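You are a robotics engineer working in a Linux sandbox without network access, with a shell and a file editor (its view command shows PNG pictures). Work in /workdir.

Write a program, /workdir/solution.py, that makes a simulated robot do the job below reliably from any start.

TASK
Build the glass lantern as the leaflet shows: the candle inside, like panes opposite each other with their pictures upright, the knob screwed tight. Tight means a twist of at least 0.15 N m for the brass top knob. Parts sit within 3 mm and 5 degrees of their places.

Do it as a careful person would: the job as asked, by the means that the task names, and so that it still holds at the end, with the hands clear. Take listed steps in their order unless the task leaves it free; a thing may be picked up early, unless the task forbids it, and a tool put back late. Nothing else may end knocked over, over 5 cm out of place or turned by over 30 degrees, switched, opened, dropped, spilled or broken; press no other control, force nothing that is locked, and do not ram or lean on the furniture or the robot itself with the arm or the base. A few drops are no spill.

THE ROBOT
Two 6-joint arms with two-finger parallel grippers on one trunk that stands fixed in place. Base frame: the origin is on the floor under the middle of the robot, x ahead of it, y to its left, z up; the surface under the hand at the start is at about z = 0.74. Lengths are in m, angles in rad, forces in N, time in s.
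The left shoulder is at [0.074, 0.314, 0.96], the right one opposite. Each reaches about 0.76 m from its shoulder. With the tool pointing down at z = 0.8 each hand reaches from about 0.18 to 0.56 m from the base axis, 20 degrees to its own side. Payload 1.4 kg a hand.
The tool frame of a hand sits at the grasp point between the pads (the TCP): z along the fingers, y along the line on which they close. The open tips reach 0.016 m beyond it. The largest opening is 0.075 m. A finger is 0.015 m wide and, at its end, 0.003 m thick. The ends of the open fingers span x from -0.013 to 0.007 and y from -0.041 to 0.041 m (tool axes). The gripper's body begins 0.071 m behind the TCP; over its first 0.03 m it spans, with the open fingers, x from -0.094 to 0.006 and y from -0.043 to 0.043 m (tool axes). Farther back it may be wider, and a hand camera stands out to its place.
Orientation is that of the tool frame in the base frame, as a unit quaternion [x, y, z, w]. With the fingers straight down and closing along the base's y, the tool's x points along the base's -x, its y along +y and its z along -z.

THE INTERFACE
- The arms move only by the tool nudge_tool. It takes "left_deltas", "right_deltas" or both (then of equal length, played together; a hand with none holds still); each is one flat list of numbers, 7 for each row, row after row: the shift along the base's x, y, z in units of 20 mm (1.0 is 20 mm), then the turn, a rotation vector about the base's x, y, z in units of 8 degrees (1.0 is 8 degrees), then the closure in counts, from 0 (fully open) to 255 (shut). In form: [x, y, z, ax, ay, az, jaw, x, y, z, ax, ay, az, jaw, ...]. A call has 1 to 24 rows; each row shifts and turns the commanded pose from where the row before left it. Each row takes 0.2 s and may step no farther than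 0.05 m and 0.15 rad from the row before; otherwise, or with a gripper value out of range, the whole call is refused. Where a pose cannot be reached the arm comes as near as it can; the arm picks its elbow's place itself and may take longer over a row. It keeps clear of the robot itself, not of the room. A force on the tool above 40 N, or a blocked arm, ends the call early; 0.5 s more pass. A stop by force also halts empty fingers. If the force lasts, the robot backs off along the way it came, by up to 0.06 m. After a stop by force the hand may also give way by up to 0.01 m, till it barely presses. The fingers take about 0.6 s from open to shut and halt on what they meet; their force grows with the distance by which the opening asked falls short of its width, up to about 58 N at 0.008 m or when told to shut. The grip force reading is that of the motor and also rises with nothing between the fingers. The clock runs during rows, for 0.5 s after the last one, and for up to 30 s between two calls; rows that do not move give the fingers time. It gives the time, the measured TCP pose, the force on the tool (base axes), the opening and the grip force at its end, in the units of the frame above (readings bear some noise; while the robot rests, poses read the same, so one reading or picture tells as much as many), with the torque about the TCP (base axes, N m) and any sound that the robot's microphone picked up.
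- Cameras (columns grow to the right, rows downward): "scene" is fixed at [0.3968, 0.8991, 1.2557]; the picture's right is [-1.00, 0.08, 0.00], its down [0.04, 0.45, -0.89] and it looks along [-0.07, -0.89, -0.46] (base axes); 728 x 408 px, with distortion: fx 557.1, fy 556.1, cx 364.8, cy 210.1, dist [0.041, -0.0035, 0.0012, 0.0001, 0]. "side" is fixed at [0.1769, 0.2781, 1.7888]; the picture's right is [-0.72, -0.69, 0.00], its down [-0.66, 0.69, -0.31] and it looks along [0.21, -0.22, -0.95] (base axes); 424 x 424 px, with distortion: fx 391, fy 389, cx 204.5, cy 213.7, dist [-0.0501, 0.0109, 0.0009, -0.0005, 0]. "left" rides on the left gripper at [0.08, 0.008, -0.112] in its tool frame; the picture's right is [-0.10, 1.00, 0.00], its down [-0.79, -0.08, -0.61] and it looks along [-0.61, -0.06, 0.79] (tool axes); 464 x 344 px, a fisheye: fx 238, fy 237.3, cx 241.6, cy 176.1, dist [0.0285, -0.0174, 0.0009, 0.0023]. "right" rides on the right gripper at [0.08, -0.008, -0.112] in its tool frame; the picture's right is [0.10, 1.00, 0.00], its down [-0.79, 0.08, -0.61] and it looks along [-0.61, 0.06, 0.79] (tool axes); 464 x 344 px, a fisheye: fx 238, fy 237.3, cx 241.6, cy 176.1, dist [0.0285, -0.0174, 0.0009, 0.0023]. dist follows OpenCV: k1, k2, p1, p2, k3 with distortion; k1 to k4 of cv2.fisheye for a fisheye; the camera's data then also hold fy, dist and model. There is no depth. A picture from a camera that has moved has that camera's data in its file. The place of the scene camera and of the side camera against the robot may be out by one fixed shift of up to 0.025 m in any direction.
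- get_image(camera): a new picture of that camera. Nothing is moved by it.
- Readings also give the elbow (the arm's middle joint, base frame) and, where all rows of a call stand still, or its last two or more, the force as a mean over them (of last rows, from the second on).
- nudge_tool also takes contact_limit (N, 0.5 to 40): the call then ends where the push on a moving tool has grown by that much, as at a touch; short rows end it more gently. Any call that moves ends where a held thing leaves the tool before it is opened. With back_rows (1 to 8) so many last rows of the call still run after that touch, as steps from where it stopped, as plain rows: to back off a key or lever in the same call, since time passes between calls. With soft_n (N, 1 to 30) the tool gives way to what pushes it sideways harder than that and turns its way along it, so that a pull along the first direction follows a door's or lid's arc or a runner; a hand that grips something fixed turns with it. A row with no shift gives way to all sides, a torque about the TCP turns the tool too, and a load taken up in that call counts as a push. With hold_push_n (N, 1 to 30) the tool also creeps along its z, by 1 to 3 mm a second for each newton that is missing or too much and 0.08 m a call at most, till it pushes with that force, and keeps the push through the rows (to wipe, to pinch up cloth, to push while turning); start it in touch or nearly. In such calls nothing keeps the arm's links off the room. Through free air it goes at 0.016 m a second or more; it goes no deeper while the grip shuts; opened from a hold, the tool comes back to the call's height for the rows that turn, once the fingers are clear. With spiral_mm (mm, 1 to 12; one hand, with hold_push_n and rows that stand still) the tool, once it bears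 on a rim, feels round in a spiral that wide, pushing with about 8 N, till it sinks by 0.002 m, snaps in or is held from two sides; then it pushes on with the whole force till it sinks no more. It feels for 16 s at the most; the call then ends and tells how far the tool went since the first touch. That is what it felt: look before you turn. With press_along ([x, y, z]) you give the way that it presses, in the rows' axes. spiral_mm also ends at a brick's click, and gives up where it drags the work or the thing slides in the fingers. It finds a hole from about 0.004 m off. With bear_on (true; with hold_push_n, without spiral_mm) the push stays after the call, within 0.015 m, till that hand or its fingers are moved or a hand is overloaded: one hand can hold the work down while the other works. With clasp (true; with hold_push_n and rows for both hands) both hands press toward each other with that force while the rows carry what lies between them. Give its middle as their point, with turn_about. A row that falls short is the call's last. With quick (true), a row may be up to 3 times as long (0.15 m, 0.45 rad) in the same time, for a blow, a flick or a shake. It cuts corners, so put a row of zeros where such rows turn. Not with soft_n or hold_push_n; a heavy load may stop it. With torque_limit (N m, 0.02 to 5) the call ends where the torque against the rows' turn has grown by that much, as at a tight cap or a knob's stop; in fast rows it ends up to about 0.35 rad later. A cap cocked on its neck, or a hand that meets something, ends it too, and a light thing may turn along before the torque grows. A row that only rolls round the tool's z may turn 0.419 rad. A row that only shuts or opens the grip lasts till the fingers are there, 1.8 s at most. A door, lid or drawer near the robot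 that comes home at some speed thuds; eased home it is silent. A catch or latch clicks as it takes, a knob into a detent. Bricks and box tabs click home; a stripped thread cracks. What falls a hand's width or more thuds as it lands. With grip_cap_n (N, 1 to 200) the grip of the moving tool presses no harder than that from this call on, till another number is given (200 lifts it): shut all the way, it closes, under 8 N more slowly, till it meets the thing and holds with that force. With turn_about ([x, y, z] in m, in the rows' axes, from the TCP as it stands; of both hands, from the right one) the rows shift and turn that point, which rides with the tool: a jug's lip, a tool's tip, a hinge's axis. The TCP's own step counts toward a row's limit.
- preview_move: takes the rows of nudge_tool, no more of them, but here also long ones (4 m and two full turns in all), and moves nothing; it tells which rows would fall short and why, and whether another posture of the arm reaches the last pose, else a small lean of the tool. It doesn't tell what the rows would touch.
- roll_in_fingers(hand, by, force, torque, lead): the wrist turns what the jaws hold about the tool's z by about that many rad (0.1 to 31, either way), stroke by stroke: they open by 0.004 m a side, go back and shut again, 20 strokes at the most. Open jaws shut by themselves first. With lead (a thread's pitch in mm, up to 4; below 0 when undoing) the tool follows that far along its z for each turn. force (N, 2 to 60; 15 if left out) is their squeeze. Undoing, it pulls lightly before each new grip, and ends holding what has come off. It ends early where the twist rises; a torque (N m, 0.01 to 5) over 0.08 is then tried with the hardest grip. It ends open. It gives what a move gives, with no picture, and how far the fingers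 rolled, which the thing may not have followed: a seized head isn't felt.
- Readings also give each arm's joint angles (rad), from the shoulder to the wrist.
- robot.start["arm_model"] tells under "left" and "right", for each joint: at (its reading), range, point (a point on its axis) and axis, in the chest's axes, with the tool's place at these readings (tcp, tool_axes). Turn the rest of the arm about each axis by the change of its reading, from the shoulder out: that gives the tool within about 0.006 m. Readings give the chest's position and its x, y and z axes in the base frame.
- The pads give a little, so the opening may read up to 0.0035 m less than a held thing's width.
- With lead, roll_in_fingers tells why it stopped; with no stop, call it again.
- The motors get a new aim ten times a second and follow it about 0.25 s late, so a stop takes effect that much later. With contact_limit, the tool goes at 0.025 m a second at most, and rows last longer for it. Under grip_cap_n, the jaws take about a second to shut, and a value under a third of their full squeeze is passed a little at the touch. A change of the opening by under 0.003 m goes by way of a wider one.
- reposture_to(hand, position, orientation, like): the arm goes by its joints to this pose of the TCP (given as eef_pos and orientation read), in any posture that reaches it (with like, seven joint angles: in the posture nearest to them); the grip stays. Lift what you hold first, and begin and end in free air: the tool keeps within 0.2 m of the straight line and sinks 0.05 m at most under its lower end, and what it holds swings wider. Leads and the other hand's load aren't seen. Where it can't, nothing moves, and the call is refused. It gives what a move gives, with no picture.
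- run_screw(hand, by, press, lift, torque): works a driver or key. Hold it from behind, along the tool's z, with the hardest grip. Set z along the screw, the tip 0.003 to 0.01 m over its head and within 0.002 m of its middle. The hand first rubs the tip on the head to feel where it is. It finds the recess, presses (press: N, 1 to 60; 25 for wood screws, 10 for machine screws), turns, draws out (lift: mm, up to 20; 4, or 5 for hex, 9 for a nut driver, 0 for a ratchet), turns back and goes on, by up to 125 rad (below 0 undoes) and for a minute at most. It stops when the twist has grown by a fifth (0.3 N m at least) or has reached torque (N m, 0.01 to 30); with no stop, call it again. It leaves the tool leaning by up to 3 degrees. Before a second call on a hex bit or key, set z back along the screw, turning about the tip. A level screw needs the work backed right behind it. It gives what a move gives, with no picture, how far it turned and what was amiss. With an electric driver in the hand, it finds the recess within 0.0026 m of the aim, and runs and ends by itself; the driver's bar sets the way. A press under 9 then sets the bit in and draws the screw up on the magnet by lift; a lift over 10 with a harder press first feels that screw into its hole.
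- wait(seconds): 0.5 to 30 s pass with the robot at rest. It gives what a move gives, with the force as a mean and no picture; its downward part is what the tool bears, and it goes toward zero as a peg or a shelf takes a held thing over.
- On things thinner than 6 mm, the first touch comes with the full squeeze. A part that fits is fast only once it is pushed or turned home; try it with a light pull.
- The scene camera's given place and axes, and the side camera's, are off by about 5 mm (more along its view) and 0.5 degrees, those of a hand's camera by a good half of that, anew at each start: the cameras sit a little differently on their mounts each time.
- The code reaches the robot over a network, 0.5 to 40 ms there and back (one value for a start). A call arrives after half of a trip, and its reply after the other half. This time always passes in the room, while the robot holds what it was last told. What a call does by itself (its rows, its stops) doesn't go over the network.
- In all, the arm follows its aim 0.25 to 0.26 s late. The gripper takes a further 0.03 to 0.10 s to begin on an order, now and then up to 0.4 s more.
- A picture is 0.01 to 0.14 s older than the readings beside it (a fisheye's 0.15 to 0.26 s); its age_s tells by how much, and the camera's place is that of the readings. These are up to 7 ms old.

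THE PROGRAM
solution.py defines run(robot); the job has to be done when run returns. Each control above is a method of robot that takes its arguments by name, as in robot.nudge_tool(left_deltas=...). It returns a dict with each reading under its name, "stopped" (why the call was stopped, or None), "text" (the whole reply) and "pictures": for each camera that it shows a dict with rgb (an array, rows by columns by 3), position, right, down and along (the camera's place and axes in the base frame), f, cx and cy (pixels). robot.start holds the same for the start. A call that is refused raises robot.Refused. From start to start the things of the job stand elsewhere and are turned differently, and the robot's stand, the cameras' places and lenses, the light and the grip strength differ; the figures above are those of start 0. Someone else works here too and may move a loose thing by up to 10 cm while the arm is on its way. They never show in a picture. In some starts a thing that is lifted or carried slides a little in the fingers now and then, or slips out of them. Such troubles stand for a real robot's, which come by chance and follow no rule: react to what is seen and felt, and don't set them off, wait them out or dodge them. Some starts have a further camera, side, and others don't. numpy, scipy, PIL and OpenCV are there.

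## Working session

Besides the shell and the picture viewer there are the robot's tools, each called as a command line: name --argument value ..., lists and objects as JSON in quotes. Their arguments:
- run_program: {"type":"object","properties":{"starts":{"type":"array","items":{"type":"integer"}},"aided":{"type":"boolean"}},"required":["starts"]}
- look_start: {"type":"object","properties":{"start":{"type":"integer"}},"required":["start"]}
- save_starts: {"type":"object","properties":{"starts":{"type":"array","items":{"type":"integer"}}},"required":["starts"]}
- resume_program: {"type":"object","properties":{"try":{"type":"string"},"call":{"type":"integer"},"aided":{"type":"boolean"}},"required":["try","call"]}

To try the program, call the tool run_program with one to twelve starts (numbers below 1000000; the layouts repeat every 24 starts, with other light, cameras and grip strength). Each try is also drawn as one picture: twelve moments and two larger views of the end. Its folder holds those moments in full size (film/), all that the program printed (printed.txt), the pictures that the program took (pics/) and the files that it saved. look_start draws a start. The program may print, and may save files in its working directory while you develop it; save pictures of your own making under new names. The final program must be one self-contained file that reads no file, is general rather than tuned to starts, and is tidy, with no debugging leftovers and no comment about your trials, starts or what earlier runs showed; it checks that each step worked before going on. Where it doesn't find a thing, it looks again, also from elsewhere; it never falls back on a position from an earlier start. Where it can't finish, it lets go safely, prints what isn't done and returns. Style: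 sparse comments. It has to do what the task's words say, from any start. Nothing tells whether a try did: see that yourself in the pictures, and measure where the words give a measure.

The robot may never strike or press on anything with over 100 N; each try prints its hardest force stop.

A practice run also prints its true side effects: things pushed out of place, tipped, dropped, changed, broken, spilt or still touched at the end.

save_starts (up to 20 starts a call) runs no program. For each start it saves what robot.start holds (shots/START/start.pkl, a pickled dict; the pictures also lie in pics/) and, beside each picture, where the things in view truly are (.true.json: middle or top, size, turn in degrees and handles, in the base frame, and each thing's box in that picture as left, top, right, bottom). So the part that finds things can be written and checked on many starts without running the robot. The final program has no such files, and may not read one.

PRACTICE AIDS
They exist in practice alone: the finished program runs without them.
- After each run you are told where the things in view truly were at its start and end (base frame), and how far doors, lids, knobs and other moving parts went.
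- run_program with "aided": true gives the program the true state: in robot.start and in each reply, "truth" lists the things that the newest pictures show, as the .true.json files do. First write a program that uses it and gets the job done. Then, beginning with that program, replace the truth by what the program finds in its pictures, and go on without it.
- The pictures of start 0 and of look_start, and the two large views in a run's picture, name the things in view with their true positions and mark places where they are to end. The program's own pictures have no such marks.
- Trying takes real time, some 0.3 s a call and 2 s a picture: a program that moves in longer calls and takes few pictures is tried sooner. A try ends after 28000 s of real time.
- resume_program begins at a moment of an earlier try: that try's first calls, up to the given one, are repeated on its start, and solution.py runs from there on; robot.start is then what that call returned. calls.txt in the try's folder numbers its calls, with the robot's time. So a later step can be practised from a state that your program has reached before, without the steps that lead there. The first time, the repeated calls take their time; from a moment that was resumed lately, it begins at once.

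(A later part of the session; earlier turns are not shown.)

run_program --starts '[156,157,158,159,160,161,162,163,164,165,166,167]' --aided false

```text
start 156: the program ran to its end; ended at 1345 s after 821 calls; force stops 0; side effects: none; picture: runs/048_start156/film.png
truly, at the start (base frame, m): lantern plinth middle [0.443, -0.008, 0.753], turned -136.0 degrees; grooved post middle [0.302, 0.187, 0.818], turned -90.0 degrees; grooved post middle [0.366, 0.187, 0.818], turned -90.0 degrees; grooved post middle [0.43, 0.188, 0.818], turned -90.0 degrees; grooved post middle [0.494, 0.188, 0.818], turned -90.0 degrees; sand dollar pane middle [0.368, 0.307, 0.805], turned -90.0 degrees; starfish pane middle [0.304, 0.307, 0.805], turned -90.0 degrees; starfish pane middle [0.432, 0.308, 0.805], turned -90.0 degrees; sand dollar pane middle [0.496, 0.308, 0.805], turned -90.0 degrees; brass candle cup middle [0.286, -0.436, 0.764], turned -66.0 degrees; stub candle middle [0.419, -0.497, 0.758], turned 81.0 degrees; lantern roof middle [0.433, -0.232, 0.781], turned 161.0 degrees; copper cowl middle [0.268, -0.339, 0.76], turned -100.0 degrees; brass top knob middle [0.475, -0.404, 0.766], turned 143.0 degrees; roof board middle [0.396, -0.324, 0.746], turned -88.0 degrees; pane board middle [0.397, 0.267, 0.749], turned -90.0 degrees
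truly, at the end (base frame, m): lantern plinth middle [0.327, 0.045, 0.753], turned -165.0 degrees; grooved post middle [0.363, 0.106, 0.826], turned -166.0 degrees; grooved post middle [0.266, 0.081, 0.826], turned -166.0 degrees; grooved post middle [0.291, -0.016, 0.826], turned -166.0 degrees; grooved post middle [0.388, 0.009, 0.826], turned 13.0 degrees; sand dollar pane middle [0.316, 0.093, 0.825], turned -167.0 degrees; starfish pane middle [0.376, 0.057, 0.825], turned 104.0 degrees; starfish pane middle [0.278, 0.033, 0.825], turned 104.0 degrees; sand dollar pane middle [0.339, -0.004, 0.825], turned -166.0 degrees; brass candle cup middle [0.327, 0.045, 0.766], turned 11.0 degrees; stub candle middle [0.327, 0.046, 0.776], turned 155.0 degrees; lantern roof middle [0.327, 0.045, 0.915], turned -166.0 degrees; copper cowl middle [0.328, 0.045, 0.926], turned 84.0 degrees; brass top knob middle [0.327, 0.045, 0.948], turned -111.0 degrees; roof board middle [0.396, -0.324, 0.746], turned -88.0 degrees; pane board middle [0.397, 0.267, 0.749], turned -90.0 degrees
Trying again: the cowl slipped out of the fingers.
The lantern is built and its knob is tight.

start 157: the program ran to its end; ended at 1594 s after 1029 calls; force stops 0; side effects: none; picture: runs/048_start157/film.png
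truly, at the start (base frame, m): lantern plinth middle [0.511, -0.003, 0.753], turned 32.0 degrees; grooved post middle [0.402, 0.19, 0.818], turned -90.0 degrees; grooved post middle [0.466, 0.19, 0.818], turned -90.0 degrees; grooved post middle [0.53, 0.19, 0.818], turned -90.0 degrees; grooved post middle [0.594, 0.19, 0.818], turned -90.0 degrees; sand dollar pane middle [0.469, 0.31, 0.805], turned -90.0 degrees; starfish pane middle [0.405, 0.31, 0.805], turned -90.0 degrees; starfish pane middle [0.533, 0.31, 0.805], turned -90.0 degrees; sand dollar pane middle [0.597, 0.31, 0.805], turned -90.0 degrees; brass candle cup middle [0.347, -0.11, 0.752], turned 173.0 degrees; stub candle middle [0.509, -0.286, 0.77], turned 28.0 degrees; lantern roof middle [0.626, -0.425, 0.781], turned 16.0 degrees; copper cowl middle [0.536, -0.169, 0.748], turned 167.0 degrees; brass top knob middle [0.354, -0.184, 0.754], turned 155.0 degrees; roof board middle [0.498, -0.33, 0.746], turned -90.0 degrees; pane board middle [0.498, 0.27, 0.749], turned -90.0 degrees
truly, at the end (base frame, m): lantern plinth middle [0.387, 0.031, 0.753], turned 105.0 degrees; grooved post middle [0.423, 0.092, 0.826], turned -166.0 degrees; grooved post middle [0.326, 0.067, 0.826], turned -166.0 degrees; grooved post middle [0.351, -0.03, 0.826], turned -166.0 degrees; grooved post middle [0.448, -0.005, 0.826], turned -167.0 degrees; sand dollar pane middle [0.436, 0.043, 0.825], turned 104.0 degrees; starfish pane middle [0.375, 0.08, 0.825], turned -166.0 degrees; starfish pane middle [0.398, -0.018, 0.825], turned -166.0 degrees; sand dollar pane middle [0.338, 0.019, 0.825], turned 104.0 degrees; brass candle cup middle [0.387, 0.031, 0.766], turned -128.0 degrees; stub candle middle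 [0.388, 0.032, 0.776], turned 132.0 degrees; lantern roof middle [0.387, 0.031, 0.915], turned 14.0 degrees; copper cowl middle [0.387, 0.031, 0.926], turned 150.0 degrees; brass top knob middle [0.387, 0.031, 0.948], turned -22.0 degrees; roof board middle [0.498, -0.33, 0.746], turned -90.0 degrees; pane board middle [0.498, 0.27, 0.749], turned -90.0 degrees
The lantern is built and its knob is tight.

start 158: the program ran to its end; ended at 1279 s after 760 calls; force stops 0; side effects: none; picture: runs/048_start158/film.png
truly, at the start (base frame, m): lantern plinth middle [0.409, 0.011, 0.753], turned 71.0 degrees; grooved post middle [0.352, 0.29, 0.818], turned -90.0 degrees; grooved post middle [0.416, 0.29, 0.818], turned -90.0 degrees; grooved post middle [0.48, 0.29, 0.818], turned -90.0 degrees; grooved post middle [0.544, 0.29, 0.818], turned -90.0 degrees; sand dollar pane middle [0.419, 0.41, 0.805], turned -90.0 degrees; starfish pane middle [0.355, 0.41, 0.805], turned -90.0 degrees; starfish pane middle [0.483, 0.41, 0.805], turned -90.0 degrees; sand dollar pane middle [0.547, 0.41, 0.805], turned -90.0 degrees; brass candle cup middle [0.512, -0.373, 0.758], turned -178.0 degrees; stub candle middle [0.543, -0.053, 0.758], turned -34.0 degrees; lantern roof middle [0.567, -0.173, 0.781], turned 180.0 degrees; copper cowl middle [0.353, -0.16, 0.76], turned 85.0 degrees; brass top knob middle [0.429, -0.289, 0.766], turned -64.0 degrees; roof board middle [0.448, -0.23, 0.746], turned -90.0 degrees; pane board middle [0.448, 0.37, 0.749], turned -90.0 degrees
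truly, at the end (base frame, m): lantern plinth middle [0.325, 0.136, 0.753], turned 120.0 degrees; grooved post middle [0.344, 0.204, 0.826], turned -150.0 degrees; grooved post middle [0.257, 0.154, 0.826], turned -151.0 degrees; grooved post middle [0.306, 0.067, 0.826], turned -61.0 degrees; grooved post middle [0.393, 0.117, 0.826], turned -151.0 degrees; sand dollar pane middle [0.301, 0.179, 0.825], turned -151.0 degrees; starfish pane middle [0.369, 0.16, 0.825], turned 119.0 degrees; starfish pane middle [0.281, 0.111, 0.825], turned 119.0 degrees; sand dollar pane middle [0.349, 0.092, 0.825], turned -151.0 degrees; brass candle cup middle [0.324, 0.136, 0.766], turned -135.0 degrees; stub candle middle [0.324, 0.136, 0.776], turned -4.0 degrees; lantern roof middle [0.325, 0.136, 0.915], turned -151.0 degrees; copper cowl middle [0.325, 0.136, 0.926], turned 113.0 degrees; brass top knob middle [0.325, 0.136, 0.948], turned -134.0 degrees; pane board middle [0.448, 0.37, 0.749], turned -90.0 degrees; roof board middle [0.448, -0.23, 0.746], turned -90.0 degrees
The lantern is built and its knob is tight.

start 159: the program ran to its end; ended at 1280 s after 716 calls; force stops 0; side effects: none; picture: runs/048_start159/film.png
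truly, at the start (base frame, m): lantern plinth middle [0.477, 0.137, 0.753], turned 29.0 degrees; grooved post middle [0.3, 0.34, 0.818], turned -89.0 degrees; grooved post middle [0.364, 0.341, 0.818], turned -89.0 degrees; grooved post middle [0.428, 0.343, 0.818], turned -89.0 degrees; grooved post middle [0.492, 0.344, 0.818], turned -89.0 degrees; sand dollar pane middle [0.365, 0.461, 0.805], turned -89.0 degrees; starfish pane middle [0.301, 0.46, 0.805], turned -89.0 degrees; starfish pane middle [0.428, 0.463, 0.805], turned -89.0 degrees; sand dollar pane middle [0.492, 0.464, 0.805], turned -89.0 degrees; brass candle cup middle [0.468, -0.133, 0.764], turned -179.0 degrees; stub candle middle [0.297, 0.133, 0.758], turned -164.0 degrees; lantern roof middle [0.307, -0.292, 0.781], turned -133.0 degrees; copper cowl middle [0.457, -0.335, 0.748], turned 76.0 degrees; brass top knob middle [0.578, -0.164, 0.754], turned 68.0 degrees; roof board middle [0.398, -0.18, 0.746], turned -90.0 degrees; pane board middle [0.394, 0.422, 0.749], turned -89.0 degrees
truly, at the end (base frame, m): lantern plinth middle [0.34, 0.12, 0.753], turned 30.0 degrees; grooved post middle [0.359, 0.188, 0.826], turned -151.0 degrees; grooved post middle [0.272, 0.139, 0.826], turned -151.0 degrees; grooved post middle [0.321, 0.052, 0.826], turned -151.0 degrees; grooved post middle [0.408, 0.101, 0.826], turned -61.0 degrees; sand dollar pane middle [0.316, 0.164, 0.825], turned -151.0 degrees; starfish pane middle [0.384, 0.144, 0.825], turned 119.0 degrees; starfish pane middle [0.296, 0.096, 0.825], turned 119.0 degrees; sand dollar pane middle [0.364, 0.076, 0.825], turned -151.0 degrees; brass candle cup middle [0.34, 0.121, 0.766], turned -59.0 degrees; stub candle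 middle [0.341, 0.121, 0.776], turned -164.0 degrees; lantern roof middle [0.34, 0.12, 0.915], turned -151.0 degrees; copper cowl middle [0.339, 0.12, 0.926], turned -151.0 degrees; brass top knob middle [0.34, 0.12, 0.948], turned -164.0 degrees; pane board middle [0.394, 0.422, 0.749], turned -89.0 degrees; roof board middle [0.398, -0.18, 0.746], turned -90.0 degrees
The lantern is built and its knob is tight.

start 160: the program ran to its end; ended at 1250 s after 711 calls; force stops 0; side effects: none; picture: runs/048_start160/film.png
truly, at the start (base frame, m): lantern plinth middle [0.432, -0.046, 0.753], turned -65.0 degrees; grooved post middle [0.306, 0.124, 0.818], turned -85.0 degrees; grooved post middle [0.369, 0.13, 0.818], turned -85.0 degrees; grooved post middle [0.433, 0.135, 0.818], turned -85.0 degrees; grooved post middle [0.497, 0.14, 0.818], turned -85.0 degrees; sand dollar pane middle [0.362, 0.249, 0.805], turned -85.0 degrees; starfish pane middle [0.299, 0.244, 0.805], turned -85.0 degrees; starfish pane middle [0.426, 0.255, 0.805], turned -85.0 degrees; sand dollar pane middle [0.49, 0.26, 0.805], turned -85.0 degrees; brass candle cup middle [0.312, -0.538, 0.752], turned -3.0 degrees; stub candle middle [0.24, -0.429, 0.758], turned -26.0 degrees; lantern roof middle [0.424, -0.293, 0.781], turned 117.0 degrees; copper cowl middle [0.555, -0.467, 0.755], turned 83.0 degrees; brass top knob middle [0.299, -0.243, 0.754], turned 111.0 degrees; roof board middle [0.398, -0.38, 0.746], turned -90.0 degrees; pane board middle [0.394, 0.212, 0.749], turned -85.0 degrees
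truly, at the end (base frame, m): lantern plinth middle [0.337, -0.032, 0.753], turned -90.0 degrees; grooved post middle [0.387, 0.018, 0.826], turned -91.0 degrees; grooved post middle [0.287, 0.018, 0.826], turned 179.0 degrees; grooved post middle [0.286, -0.082, 0.826], turned 180.0 degrees; grooved post middle [0.386, -0.082, 0.826], turned 179.0 degrees; sand dollar pane middle [0.337, 0.018, 0.825], turned -1.0 degrees; starfish pane middle [0.287, -0.031, 0.825], turned -91.0 degrees; starfish pane middle [0.387, -0.033, 0.825], turned -91.0 degrees; sand dollar pane middle [0.335, -0.082, 0.825], turned -1.0 degrees; brass candle cup middle [0.337, -0.032, 0.766], turned 87.0 degrees; stub candle middle [0.337, -0.031, 0.776], turned 63.0 degrees; lantern roof middle [0.337, -0.032, 0.915], turned 89.0 degrees; copper cowl middle [0.337, -0.032, 0.926], turned 131.0 degrees; brass top knob middle [0.337, -0.032, 0.948], turned -77.0 degrees; roof board middle [0.398, -0.38, 0.746], turned -90.0 degrees; pane board middle [0.394, 0.212, 0.749], turned -85.0 degrees
The lantern is built and its knob is tight.

start 161: the program ran to its end; ended at 1212 s after 694 calls; force stops 0; side effects: none; picture: runs/048_start161/film.png
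truly, at the start (base frame, m): lantern plinth middle [0.536, 0.053, 0.753], turned 57.0 degrees; grooved post middle [0.352, 0.29, 0.818], turned -90.0 degrees; grooved post middle [0.416, 0.29, 0.818], turned -90.0 degrees; grooved post middle [0.48, 0.29, 0.818], turned -90.0 degrees; grooved post middle [0.544, 0.29, 0.818], turned -90.0 degrees; sand dollar pane middle [0.419, 0.41, 0.805], turned -90.0 degrees; starfish pane middle [0.355, 0.41, 0.805], turned -90.0 degrees; starfish pane middle [0.483, 0.41, 0.805], turned -90.0 degrees; sand dollar pane middle [0.547, 0.41, 0.805], turned -90.0 degrees; brass candle cup middle [0.328, -0.22, 0.764], turned 42.0 degrees; stub candle middle [0.531, -0.369, 0.764], turned -155.0 degrees; lantern roof middle [0.494, -0.215, 0.781], turned 76.0 degrees; copper cowl middle [0.287, -0.044, 0.748], turned 103.0 degrees; brass top knob middle [0.36, -0.049, 0.754], turned -105.0 degrees; pane board middle [0.448, 0.37, 0.749], turned -90.0 degrees; roof board middle [0.435, -0.232, 0.746], turned -89.0 degrees
truly, at the end (base frame, m): lantern plinth middle [0.325, 0.104, 0.753], turned 105.0 degrees; grooved post middle [0.361, 0.165, 0.826], turned -76.0 degrees; grooved post middle [0.265, 0.14, 0.826], turned -166.0 degrees; grooved post middle [0.29, 0.043, 0.826], turned -166.0 degrees; grooved post middle [0.386, 0.068, 0.826], turned -166.0 degrees; sand dollar pane middle [0.314, 0.152, 0.825], turned -166.0 degrees; starfish pane middle [0.374, 0.116, 0.825], turned 104.0 degrees; starfish pane middle [0.277, 0.092, 0.825], turned 104.0 degrees; sand dollar pane middle [0.337, 0.055, 0.825], turned -166.0 degrees; brass candle cup middle [0.325, 0.104, 0.766], turned -3.0 degrees; stub candle middle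 [0.327, 0.103, 0.776], turned -91.0 degrees; lantern roof middle [0.326, 0.104, 0.915], turned 104.0 degrees; copper cowl middle [0.325, 0.105, 0.926], turned 103.0 degrees; brass top knob middle [0.326, 0.104, 0.948], turned 65.0 degrees; pane board middle [0.448, 0.37, 0.749], turned -90.0 degrees; roof board middle [0.435, -0.232, 0.746], turned -89.0 degrees
Trying again: the knob is not where it was.
The lantern is built and its knob is tight.

start 162: the program ran to its end; ended at 1286 s after 746 calls; force stops 0; side effects: none; picture: runs/048_start162/film.png
truly, at the start (base frame, m): lantern plinth middle [0.399, 0.142, 0.753], turned 56.0 degrees; grooved post middle [0.347, 0.322, 0.818], turned -93.0 degrees; grooved post middle [0.411, 0.319, 0.818], turned -93.0 degrees; grooved post middle [0.475, 0.316, 0.818], turned -93.0 degrees; grooved post middle [0.539, 0.313, 0.818], turned -93.0 degrees; sand dollar pane middle [0.42, 0.439, 0.805], turned -93.0 degrees; starfish pane middle [0.356, 0.442, 0.805], turned -93.0 degrees; starfish pane middle [0.484, 0.436, 0.805], turned -93.0 degrees; sand dollar pane middle [0.548, 0.433, 0.805], turned -93.0 degrees; brass candle cup middle [0.351, -0.262, 0.764], turned 105.0 degrees; stub candle middle [0.276, -0.194, 0.758], turned -1.0 degrees; lantern roof middle [0.51, -0.149, 0.781], turned 93.0 degrees; copper cowl middle [0.476, -0.319, 0.76], turned 150.0 degrees; brass top knob middle [0.606, -0.328, 0.754], turned 171.0 degrees; pane board middle [0.447, 0.398, 0.749], turned -93.0 degrees; roof board middle [0.448, -0.23, 0.746], turned -90.0 degrees
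truly, at the end (base frame, m): lantern plinth middle [0.34, 0.121, 0.753], turned 30.0 degrees; grooved post middle [0.359, 0.189, 0.826], turned -150.0 degrees; grooved post middle [0.272, 0.14, 0.826], turned -151.0 degrees; grooved post middle [0.321, 0.053, 0.826], turned -151.0 degrees; grooved post middle [0.408, 0.102, 0.826], turned -151.0 degrees; sand dollar pane middle [0.316, 0.165, 0.825], turned -151.0 degrees; starfish pane middle [0.384, 0.145, 0.825], turned 119.0 degrees; starfish pane middle [0.296, 0.097, 0.825], turned 119.0 degrees; sand dollar pane middle [0.364, 0.077, 0.825], turned -151.0 degrees; brass candle cup middle [0.34, 0.121, 0.766], turned 54.0 degrees; stub candle middle [0.339, 0.122, 0.776], turned 118.0 degrees; lantern roof middle [0.34, 0.121, 0.915], turned 119.0 degrees; copper cowl middle [0.341, 0.122, 0.926], turned -151.0 degrees; brass top knob middle [0.34, 0.121, 0.948], turned 57.0 degrees; pane board middle [0.447, 0.398, 0.749], turned -93.0 degrees; roof board middle [0.448, -0.23, 0.746], turned -90.0 degrees
Trying again: the cup slipped out of the fingers.
The lantern is built and its knob is tight.

start 163: the program ran to its end; ended at 1280 s after 734 calls; force stops 0; side effects: none; picture: runs/048_start163/film.png
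truly, at the start (base frame, m): lantern plinth middle [0.357, -0.099, 0.753], turned 110.0 degrees; grooved post middle [0.297, 0.134, 0.818], turned -89.0 degrees; grooved post middle [0.361, 0.134, 0.818], turned -89.0 degrees; grooved post middle [0.425, 0.135, 0.818], turned -89.0 degrees; grooved post middle [0.489, 0.135, 0.818], turned -89.0 degrees; sand dollar pane middle [0.363, 0.254, 0.805], turned -89.0 degrees; starfish pane middle [0.299, 0.254, 0.805], turned -89.0 degrees; starfish pane middle [0.427, 0.255, 0.805], turned -89.0 degrees; sand dollar pane middle [0.491, 0.255, 0.805], turned -89.0 degrees; brass candle cup middle [0.316, -0.369, 0.764], turned -42.0 degrees; stub candle middle [0.414, -0.546, 0.758], turned 162.0 degrees; lantern roof middle [0.448, -0.34, 0.781], turned -90.0 degrees; copper cowl middle [0.331, -0.46, 0.76], turned 24.0 degrees; brass top knob middle [0.285, -0.232, 0.754], turned 19.0 degrees; roof board middle [0.398, -0.38, 0.746], turned -90.0 degrees; pane board middle [0.392, 0.214, 0.749], turned -89.0 degrees
truly, at the end (base frame, m): lantern plinth middle [0.338, -0.06, 0.753], turned 165.0 degrees; grooved post middle [0.4, -0.026, 0.826], turned -106.0 degrees; grooved post middle [0.304, 0.001, 0.826], turned 165.0 degrees; grooved post middle [0.277, -0.095, 0.826], turned -106.0 degrees; grooved post middle [0.373, -0.122, 0.826], turned -105.0 degrees; sand dollar pane middle [0.29, -0.046, 0.825], turned -106.0 degrees; starfish pane middle [0.352, -0.012, 0.825], turned -16.0 degrees; starfish pane middle [0.324, -0.108, 0.825], turned -16.0 degrees; sand dollar pane middle [0.386, -0.074, 0.825], turned -106.0 degrees; stub candle middle [0.339, -0.061, 0.776], turned -107.0 degrees; lantern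 roof middle [0.338, -0.06, 0.915], turned -16.0 degrees; copper cowl middle [0.338, -0.061, 0.926], turned 96.0 degrees; brass top knob middle [0.338, -0.06, 0.948], turned 98.0 degrees; roof board middle [0.398, -0.38, 0.746], turned -90.0 degrees; pane board middle [0.392, 0.214, 0.749], turned -89.0 degrees
The lantern is built and its knob is tight.

start 164: the program ran to its end; ended at 1231 s after 702 calls; force stops 0; side effects: none; picture: runs/048_start164/film.png
truly, at the start (base frame, m): lantern plinth middle [0.317, 0.057, 0.753], turned -37.0 degrees; grooved post middle [0.303, 0.233, 0.818], turned -85.0 degrees; grooved post middle [0.367, 0.238, 0.818], turned -85.0 degrees; grooved post middle [0.431, 0.243, 0.818], turned -85.0 degrees; grooved post middle [0.495, 0.248, 0.818], turned -85.0 degrees; sand dollar pane middle [0.361, 0.358, 0.805], turned -85.0 degrees; starfish pane middle [0.297, 0.353, 0.805], turned -85.0 degrees; starfish pane middle [0.424, 0.363, 0.805], turned -85.0 degrees; sand dollar pane middle [0.488, 0.368, 0.805], turned -85.0 degrees; brass candle cup middle [0.302, -0.415, 0.759], turned 132.0 degrees; stub candle middle [0.464, -0.367, 0.77], turned 173.0 degrees; lantern roof middle [0.365, -0.2, 0.781], turned 167.0 degrees; copper cowl middle [0.387, -0.382, 0.76], turned 22.0 degrees; brass top knob middle [0.56, -0.261, 0.754], turned 60.0 degrees; pane board middle [0.393, 0.32, 0.749], turned -85.0 degrees; roof board middle [0.398, -0.28, 0.746], turned -90.0 degrees
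truly, at the end (base frame, m): lantern plinth middle [0.323, 0.077, 0.753], turned 14.0 degrees; grooved post middle [0.36, 0.137, 0.826], turned -76.0 degrees; grooved post middle [0.263, 0.113, 0.826], turned -166.0 degrees; grooved post middle [0.287, 0.016, 0.826], turned -166.0 degrees; grooved post middle [0.384, 0.041, 0.826], turned 13.0 degrees; sand dollar pane middle [0.372, 0.089, 0.825], turned 103.0 degrees; starfish pane middle [0.312, 0.126, 0.825], turned -167.0 degrees; starfish pane middle [0.335, 0.028, 0.825], turned -167.0 degrees; sand dollar pane middle [0.275, 0.065, 0.825], turned 103.0 degrees; brass candle cup middle [0.323, 0.077, 0.766], turned -78.0 degrees; stub candle middle [0.323, 0.077, 0.776], turned -112.0 degrees; lantern roof middle [0.323, 0.077, 0.915], turned -166.0 degrees; copper cowl middle [0.323, 0.078, 0.926], turned 96.0 degrees; brass top knob middle [0.323, 0.077, 0.948], turned -161.0 degrees; pane board middle [0.393, 0.32, 0.749], turned -85.0 degrees; roof board middle [0.398, -0.28, 0.746], turned -90.0 degrees
The lantern is built and its knob is tight.

start 165: the program ran to its end; ended at 1230 s after 715 calls; force stops 0; side effects: none; picture: runs/048_start165/film.png
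truly, at the start (base frame, m): lantern plinth middle [0.362, 0.021, 0.753], turned -79.0 degrees; grooved post middle [0.352, 0.19, 0.818], turned -90.0 degrees; grooved post middle [0.416, 0.19, 0.818], turned -90.0 degrees; grooved post middle [0.48, 0.19, 0.818], turned -90.0 degrees; grooved post middle [0.544, 0.19, 0.818], turned -90.0 degrees; sand dollar pane middle [0.419, 0.31, 0.805], turned -90.0 degrees; starfish pane middle [0.355, 0.31, 0.805], turned -90.0 degrees; starfish pane middle [0.483, 0.31, 0.805], turned -90.0 degrees; sand dollar pane middle [0.547, 0.31, 0.805], turned -90.0 degrees; brass candle cup middle [0.55, -0.054, 0.752], turned -15.0 degrees; stub candle middle [0.357, -0.378, 0.77], turned -173.0 degrees; lantern roof middle [0.5, -0.292, 0.781], turned -93.0 degrees; copper cowl middle [0.429, -0.477, 0.748], turned 14.0 degrees; brass top knob middle [0.331, -0.243, 0.766], turned -130.0 degrees; pane board middle [0.448, 0.27, 0.749], turned -90.0 degrees; roof board middle [0.448, -0.329, 0.746], turned -93.0 degrees
truly, at the end (base frame, m): lantern plinth middle [0.326, 0.06, 0.753], turned -105.0 degrees; grooved post middle [0.388, 0.095, 0.826], turned -105.0 degrees; grooved post middle [0.291, 0.122, 0.826], turned -106.0 degrees; grooved post middle [0.265, 0.026, 0.826], turned -16.0 degrees; grooved post middle [0.361, -0.001, 0.826], turned -106.0 degrees; sand dollar pane middle [0.34, 0.108, 0.825], turned 164.0 degrees; starfish pane middle [0.278, 0.074, 0.825], turned 74.0 degrees; starfish pane middle [0.374, 0.046, 0.825], turned 74.0 degrees; sand dollar pane middle [0.312, 0.012, 0.825], turned 164.0 degrees; brass candle cup middle [0.327, 0.061, 0.766], turned 14.0 degrees; stub candle middle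 [0.326, 0.061, 0.776], turned -99.0 degrees; lantern roof middle [0.326, 0.06, 0.915], turned -16.0 degrees; copper cowl middle [0.326, 0.06, 0.926], turned 165.0 degrees; brass top knob middle [0.326, 0.06, 0.948], turned -114.0 degrees; roof board middle [0.448, -0.329, 0.746], turned -93.0 degrees; pane board middle [0.447, 0.27, 0.749], turned -90.0 degrees
The lantern is built and its knob is tight.

start 166: the program ran to its end; ended at 1523 s after 943 calls; force stops 0; side effects: none; picture: runs/048_start166/film.png
truly, at the start (base frame, m): lantern plinth middle [0.437, 0.171, 0.753], turned -1.0 degrees; grooved post middle [0.398, 0.351, 0.818], turned -89.0 degrees; grooved post middle [0.462, 0.353, 0.818], turned -89.0 degrees; grooved post middle [0.526, 0.354, 0.818], turned -89.0 degrees; grooved post middle [0.59, 0.356, 0.818], turned -89.0 degrees; sand dollar pane middle [0.462, 0.473, 0.805], turned -89.0 degrees; starfish pane middle [0.398, 0.471, 0.805], turned -89.0 degrees; starfish pane middle [0.526, 0.474, 0.805], turned -89.0 degrees; sand dollar pane middle [0.59, 0.476, 0.805], turned -89.0 degrees; brass candle cup middle [0.383, -0.063, 0.764], turned 85.0 degrees; stub candle middle [0.37, 0.01, 0.758], turned -35.0 degrees; lantern roof middle [0.591, -0.07, 0.781], turned -105.0 degrees; copper cowl middle [0.5, -0.298, 0.76], turned 116.0 degrees; brass top knob middle [0.581, -0.351, 0.754], turned -131.0 degrees; pane board middle [0.492, 0.433, 0.749], turned -89.0 degrees; roof board middle [0.498, -0.18, 0.746], turned -90.0 degrees
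truly, at the end (base frame, m): lantern plinth middle [0.385, 0.074, 0.753], turned 15.0 degrees; grooved post middle [0.324, 0.11, 0.826], turned -166.0 degrees; grooved post middle [0.349, 0.014, 0.826], turned -76.0 degrees; grooved post middle [0.446, 0.039, 0.826], turned -166.0 degrees; grooved post middle [0.421, 0.135, 0.826], turned -76.0 degrees; sand dollar pane middle [0.373, 0.123, 0.825], turned -166.0 degrees; starfish pane middle [0.434, 0.087, 0.825], turned 104.0 degrees; starfish pane middle [0.337, 0.063, 0.825], turned 104.0 degrees; sand dollar pane middle [0.397, 0.026, 0.825], turned -166.0 degrees; brass candle cup middle [0.384, 0.075, 0.766], turned 25.0 degrees; stub candle middle [0.385, 0.074, 0.776], turned -109.0 degrees; lantern roof middle [0.385, 0.074, 0.915], turned -76.0 degrees; copper cowl middle [0.385, 0.074, 0.926], turned 160.0 degrees; brass top knob middle [0.385, 0.074, 0.948], turned -171.0 degrees; pane board middle [0.486, 0.432, 0.749], turned -89.0 degrees
The lantern is built and its knob is tight.

start 167: the program ran to its end; ended at 1305 s after 775 calls; force stops 0; side effects: none; picture: runs/048_start167/film.png
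truly, at the start (base frame, m): lantern plinth middle [0.35, 0.022, 0.753], turned -117.0 degrees; grooved post middle [0.352, 0.24, 0.818], turned -90.0 degrees; grooved post middle [0.416, 0.24, 0.818], turned -90.0 degrees; grooved post middle [0.48, 0.24, 0.818], turned -90.0 degrees; grooved post middle [0.544, 0.24, 0.818], turned -90.0 degrees; sand dollar pane middle [0.419, 0.36, 0.805], turned -90.0 degrees; starfish pane middle [0.355, 0.36, 0.805], turned -90.0 degrees; starfish pane middle [0.483, 0.36, 0.805], turned -90.0 degrees; sand dollar pane middle [0.547, 0.36, 0.805], turned -90.0 degrees; brass candle cup middle [0.563, -0.422, 0.759], turned -93.0 degrees; stub candle middle [0.613, -0.296, 0.758], turned -159.0 degrees; lantern roof middle [0.551, -0.126, 0.777], turned -172.0 degrees; copper cowl middle [0.472, -0.263, 0.76], turned 51.0 degrees; brass top knob middle [0.408, -0.227, 0.766], turned -102.0 degrees; pane board middle [0.448, 0.32, 0.749], turned -90.0 degrees; roof board middle [0.432, -0.274, 0.746], turned -94.0 degrees
truly, at the end (base frame, m): lantern plinth middle [0.369, 0.09, 0.753], turned -150.0 degrees; grooved post middle [0.437, 0.071, 0.826], turned -151.0 degrees; grooved post middle [0.388, 0.158, 0.826], turned -151.0 degrees; grooved post middle [0.301, 0.109, 0.826], turned -151.0 degrees; grooved post middle [0.35, 0.022, 0.826], turned 119.0 degrees; sand dollar pane middle [0.345, 0.134, 0.825], turned -151.0 degrees; starfish pane middle [0.413, 0.114, 0.825], turned 119.0 degrees; starfish pane middle [0.325, 0.066, 0.825], turned 119.0 degrees; sand dollar pane middle [0.393, 0.046, 0.825], turned -151.0 degrees; brass candle cup middle [0.368, 0.09, 0.766], turned 122.0 degrees; stub candle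 middle [0.368, 0.089, 0.776], turned -113.0 degrees; lantern roof middle [0.369, 0.09, 0.915], turned -151.0 degrees; copper cowl middle [0.369, 0.09, 0.926], turned 94.0 degrees; brass top knob middle [0.369, 0.09, 0.948], turned 98.0 degrees; pane board middle [0.448, 0.32, 0.749], turned -90.0 degrees; roof board middle [0.432, -0.274, 0.746], turned -94.0 degrees
The lantern is built and its knob is tight.
```

View /workdir/runs/048_start163/film.png

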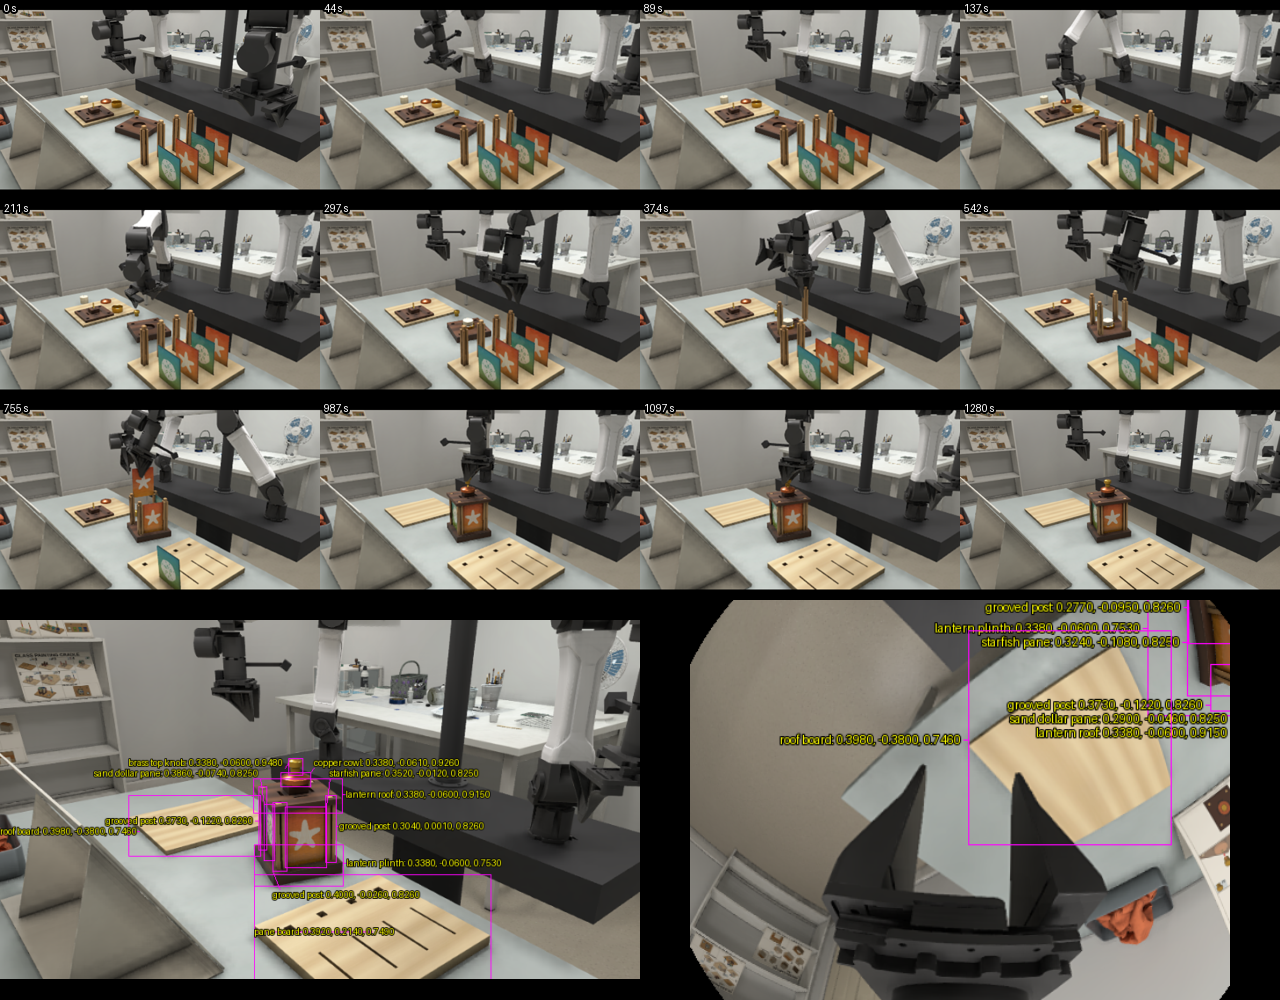

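```bash
cd /workdir; cmp solution.py runs/048_start167/solution.py && echo same; grep -n "debug\|open(\|truth\|pickle\|import " solution.py; python - <<'E'
import cv2,glob,numpy as np
ims=[]
for d in sorted(glob.glob('/workdir/runs/048_start*')):
    f=sorted(glob.glob(d+'/film/*.png'))[-1];im=cv2.resize(cv2.imread(f),(624,350),interpolation=cv2.INTER_AREA);cv2.putText(im,d[-3:],(8,24),0,.8,(0,255,255),2);ims.append(im)
cv2.imwrite('/workdir/v/ends.png',np.vstack([np.hstack(ims[i:i+3]) for i in range(0,12,3)]))
E
```

```text
same
2:import collections
3:import contextlib
4:import functools
5:import itertools
7:import cv2
8:import numpy as np
9:from scipy.spatial import ConvexHull
10:from scipy.spatial.transform import Rotation
```

View /workdir/v/ends.png

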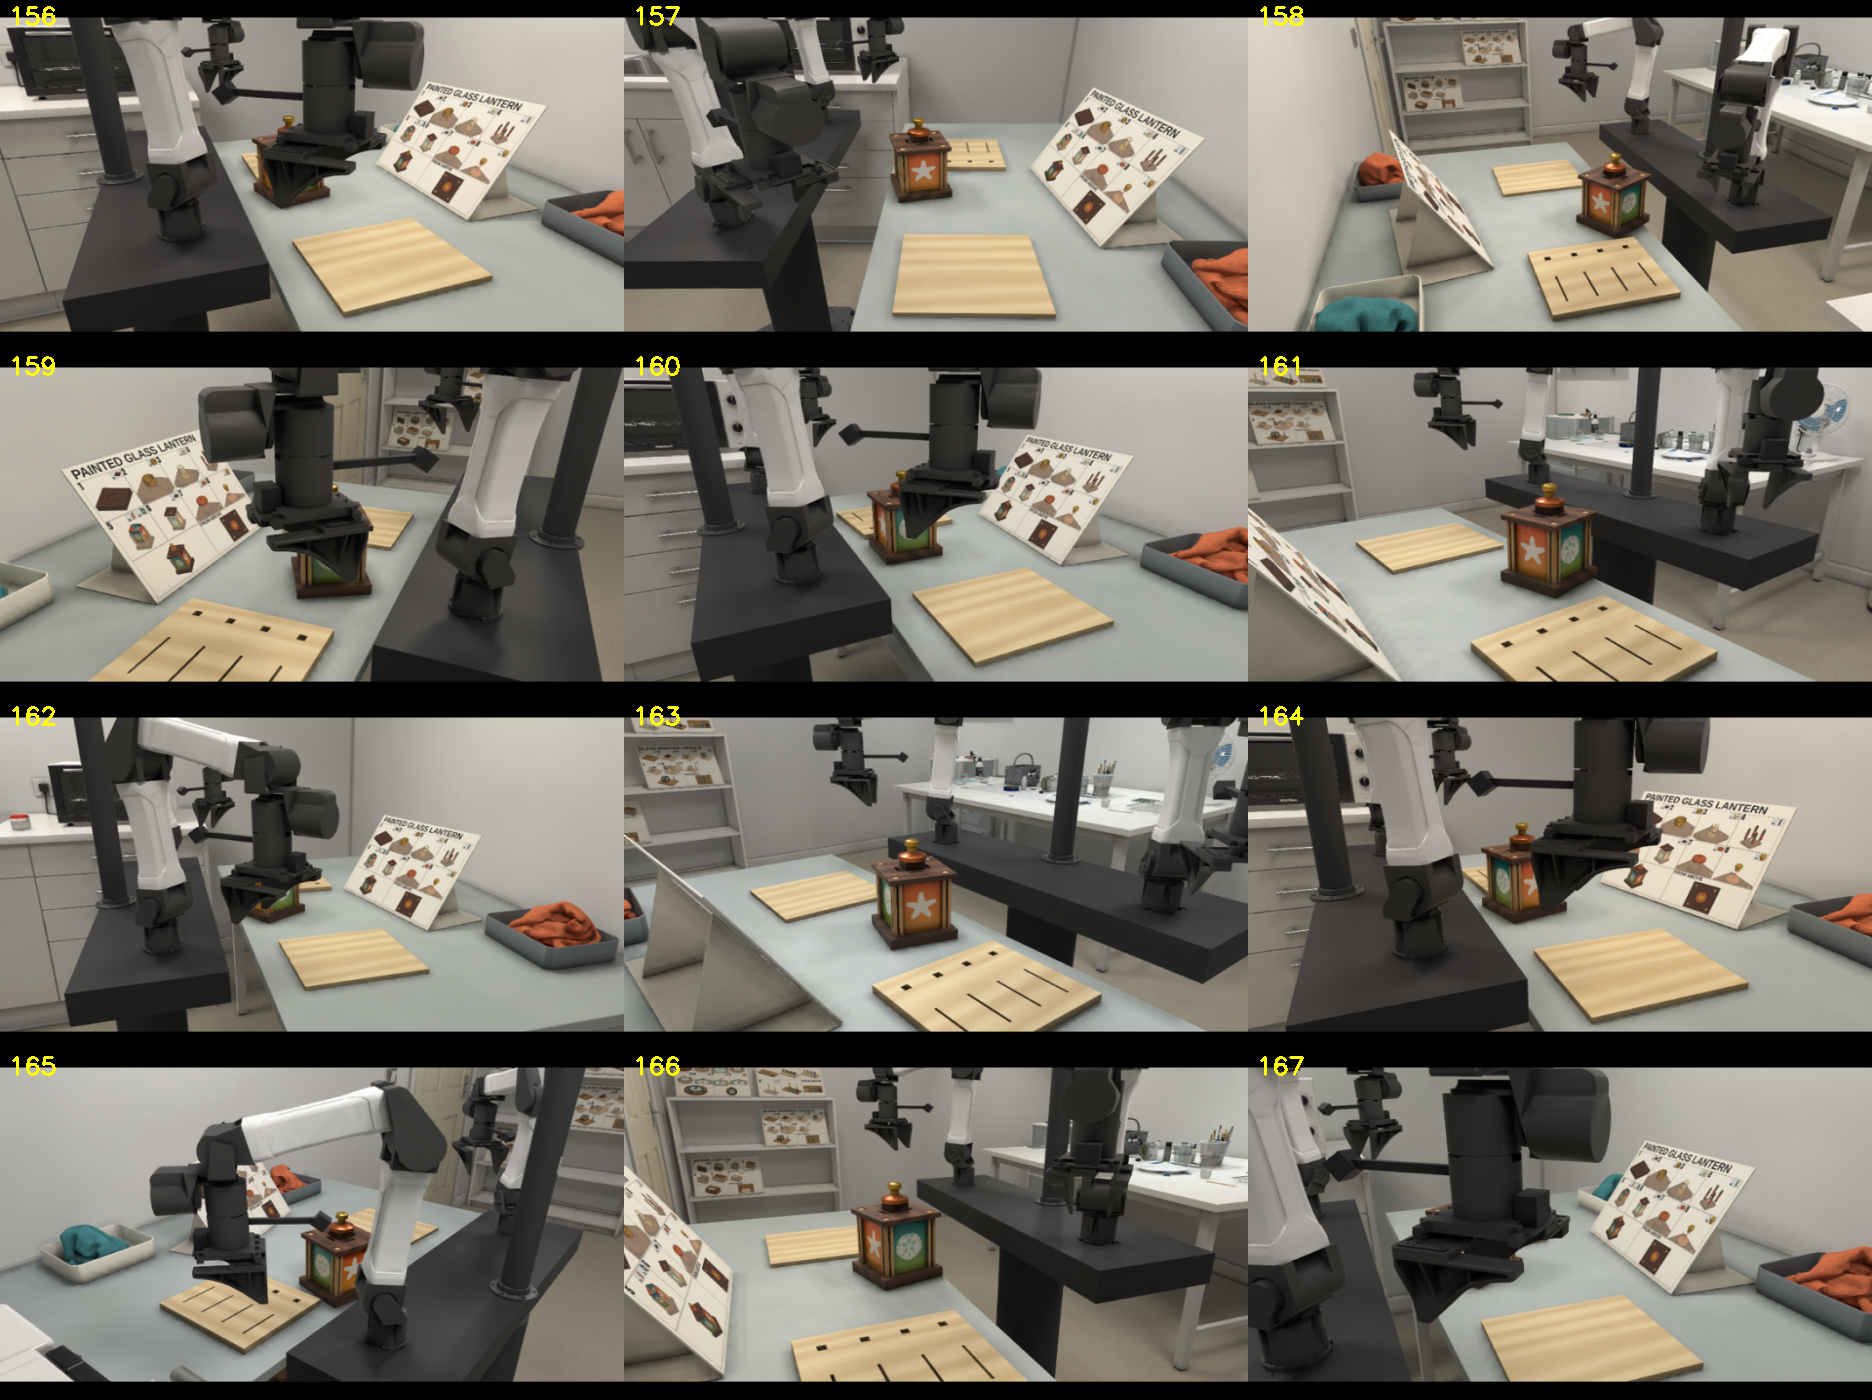

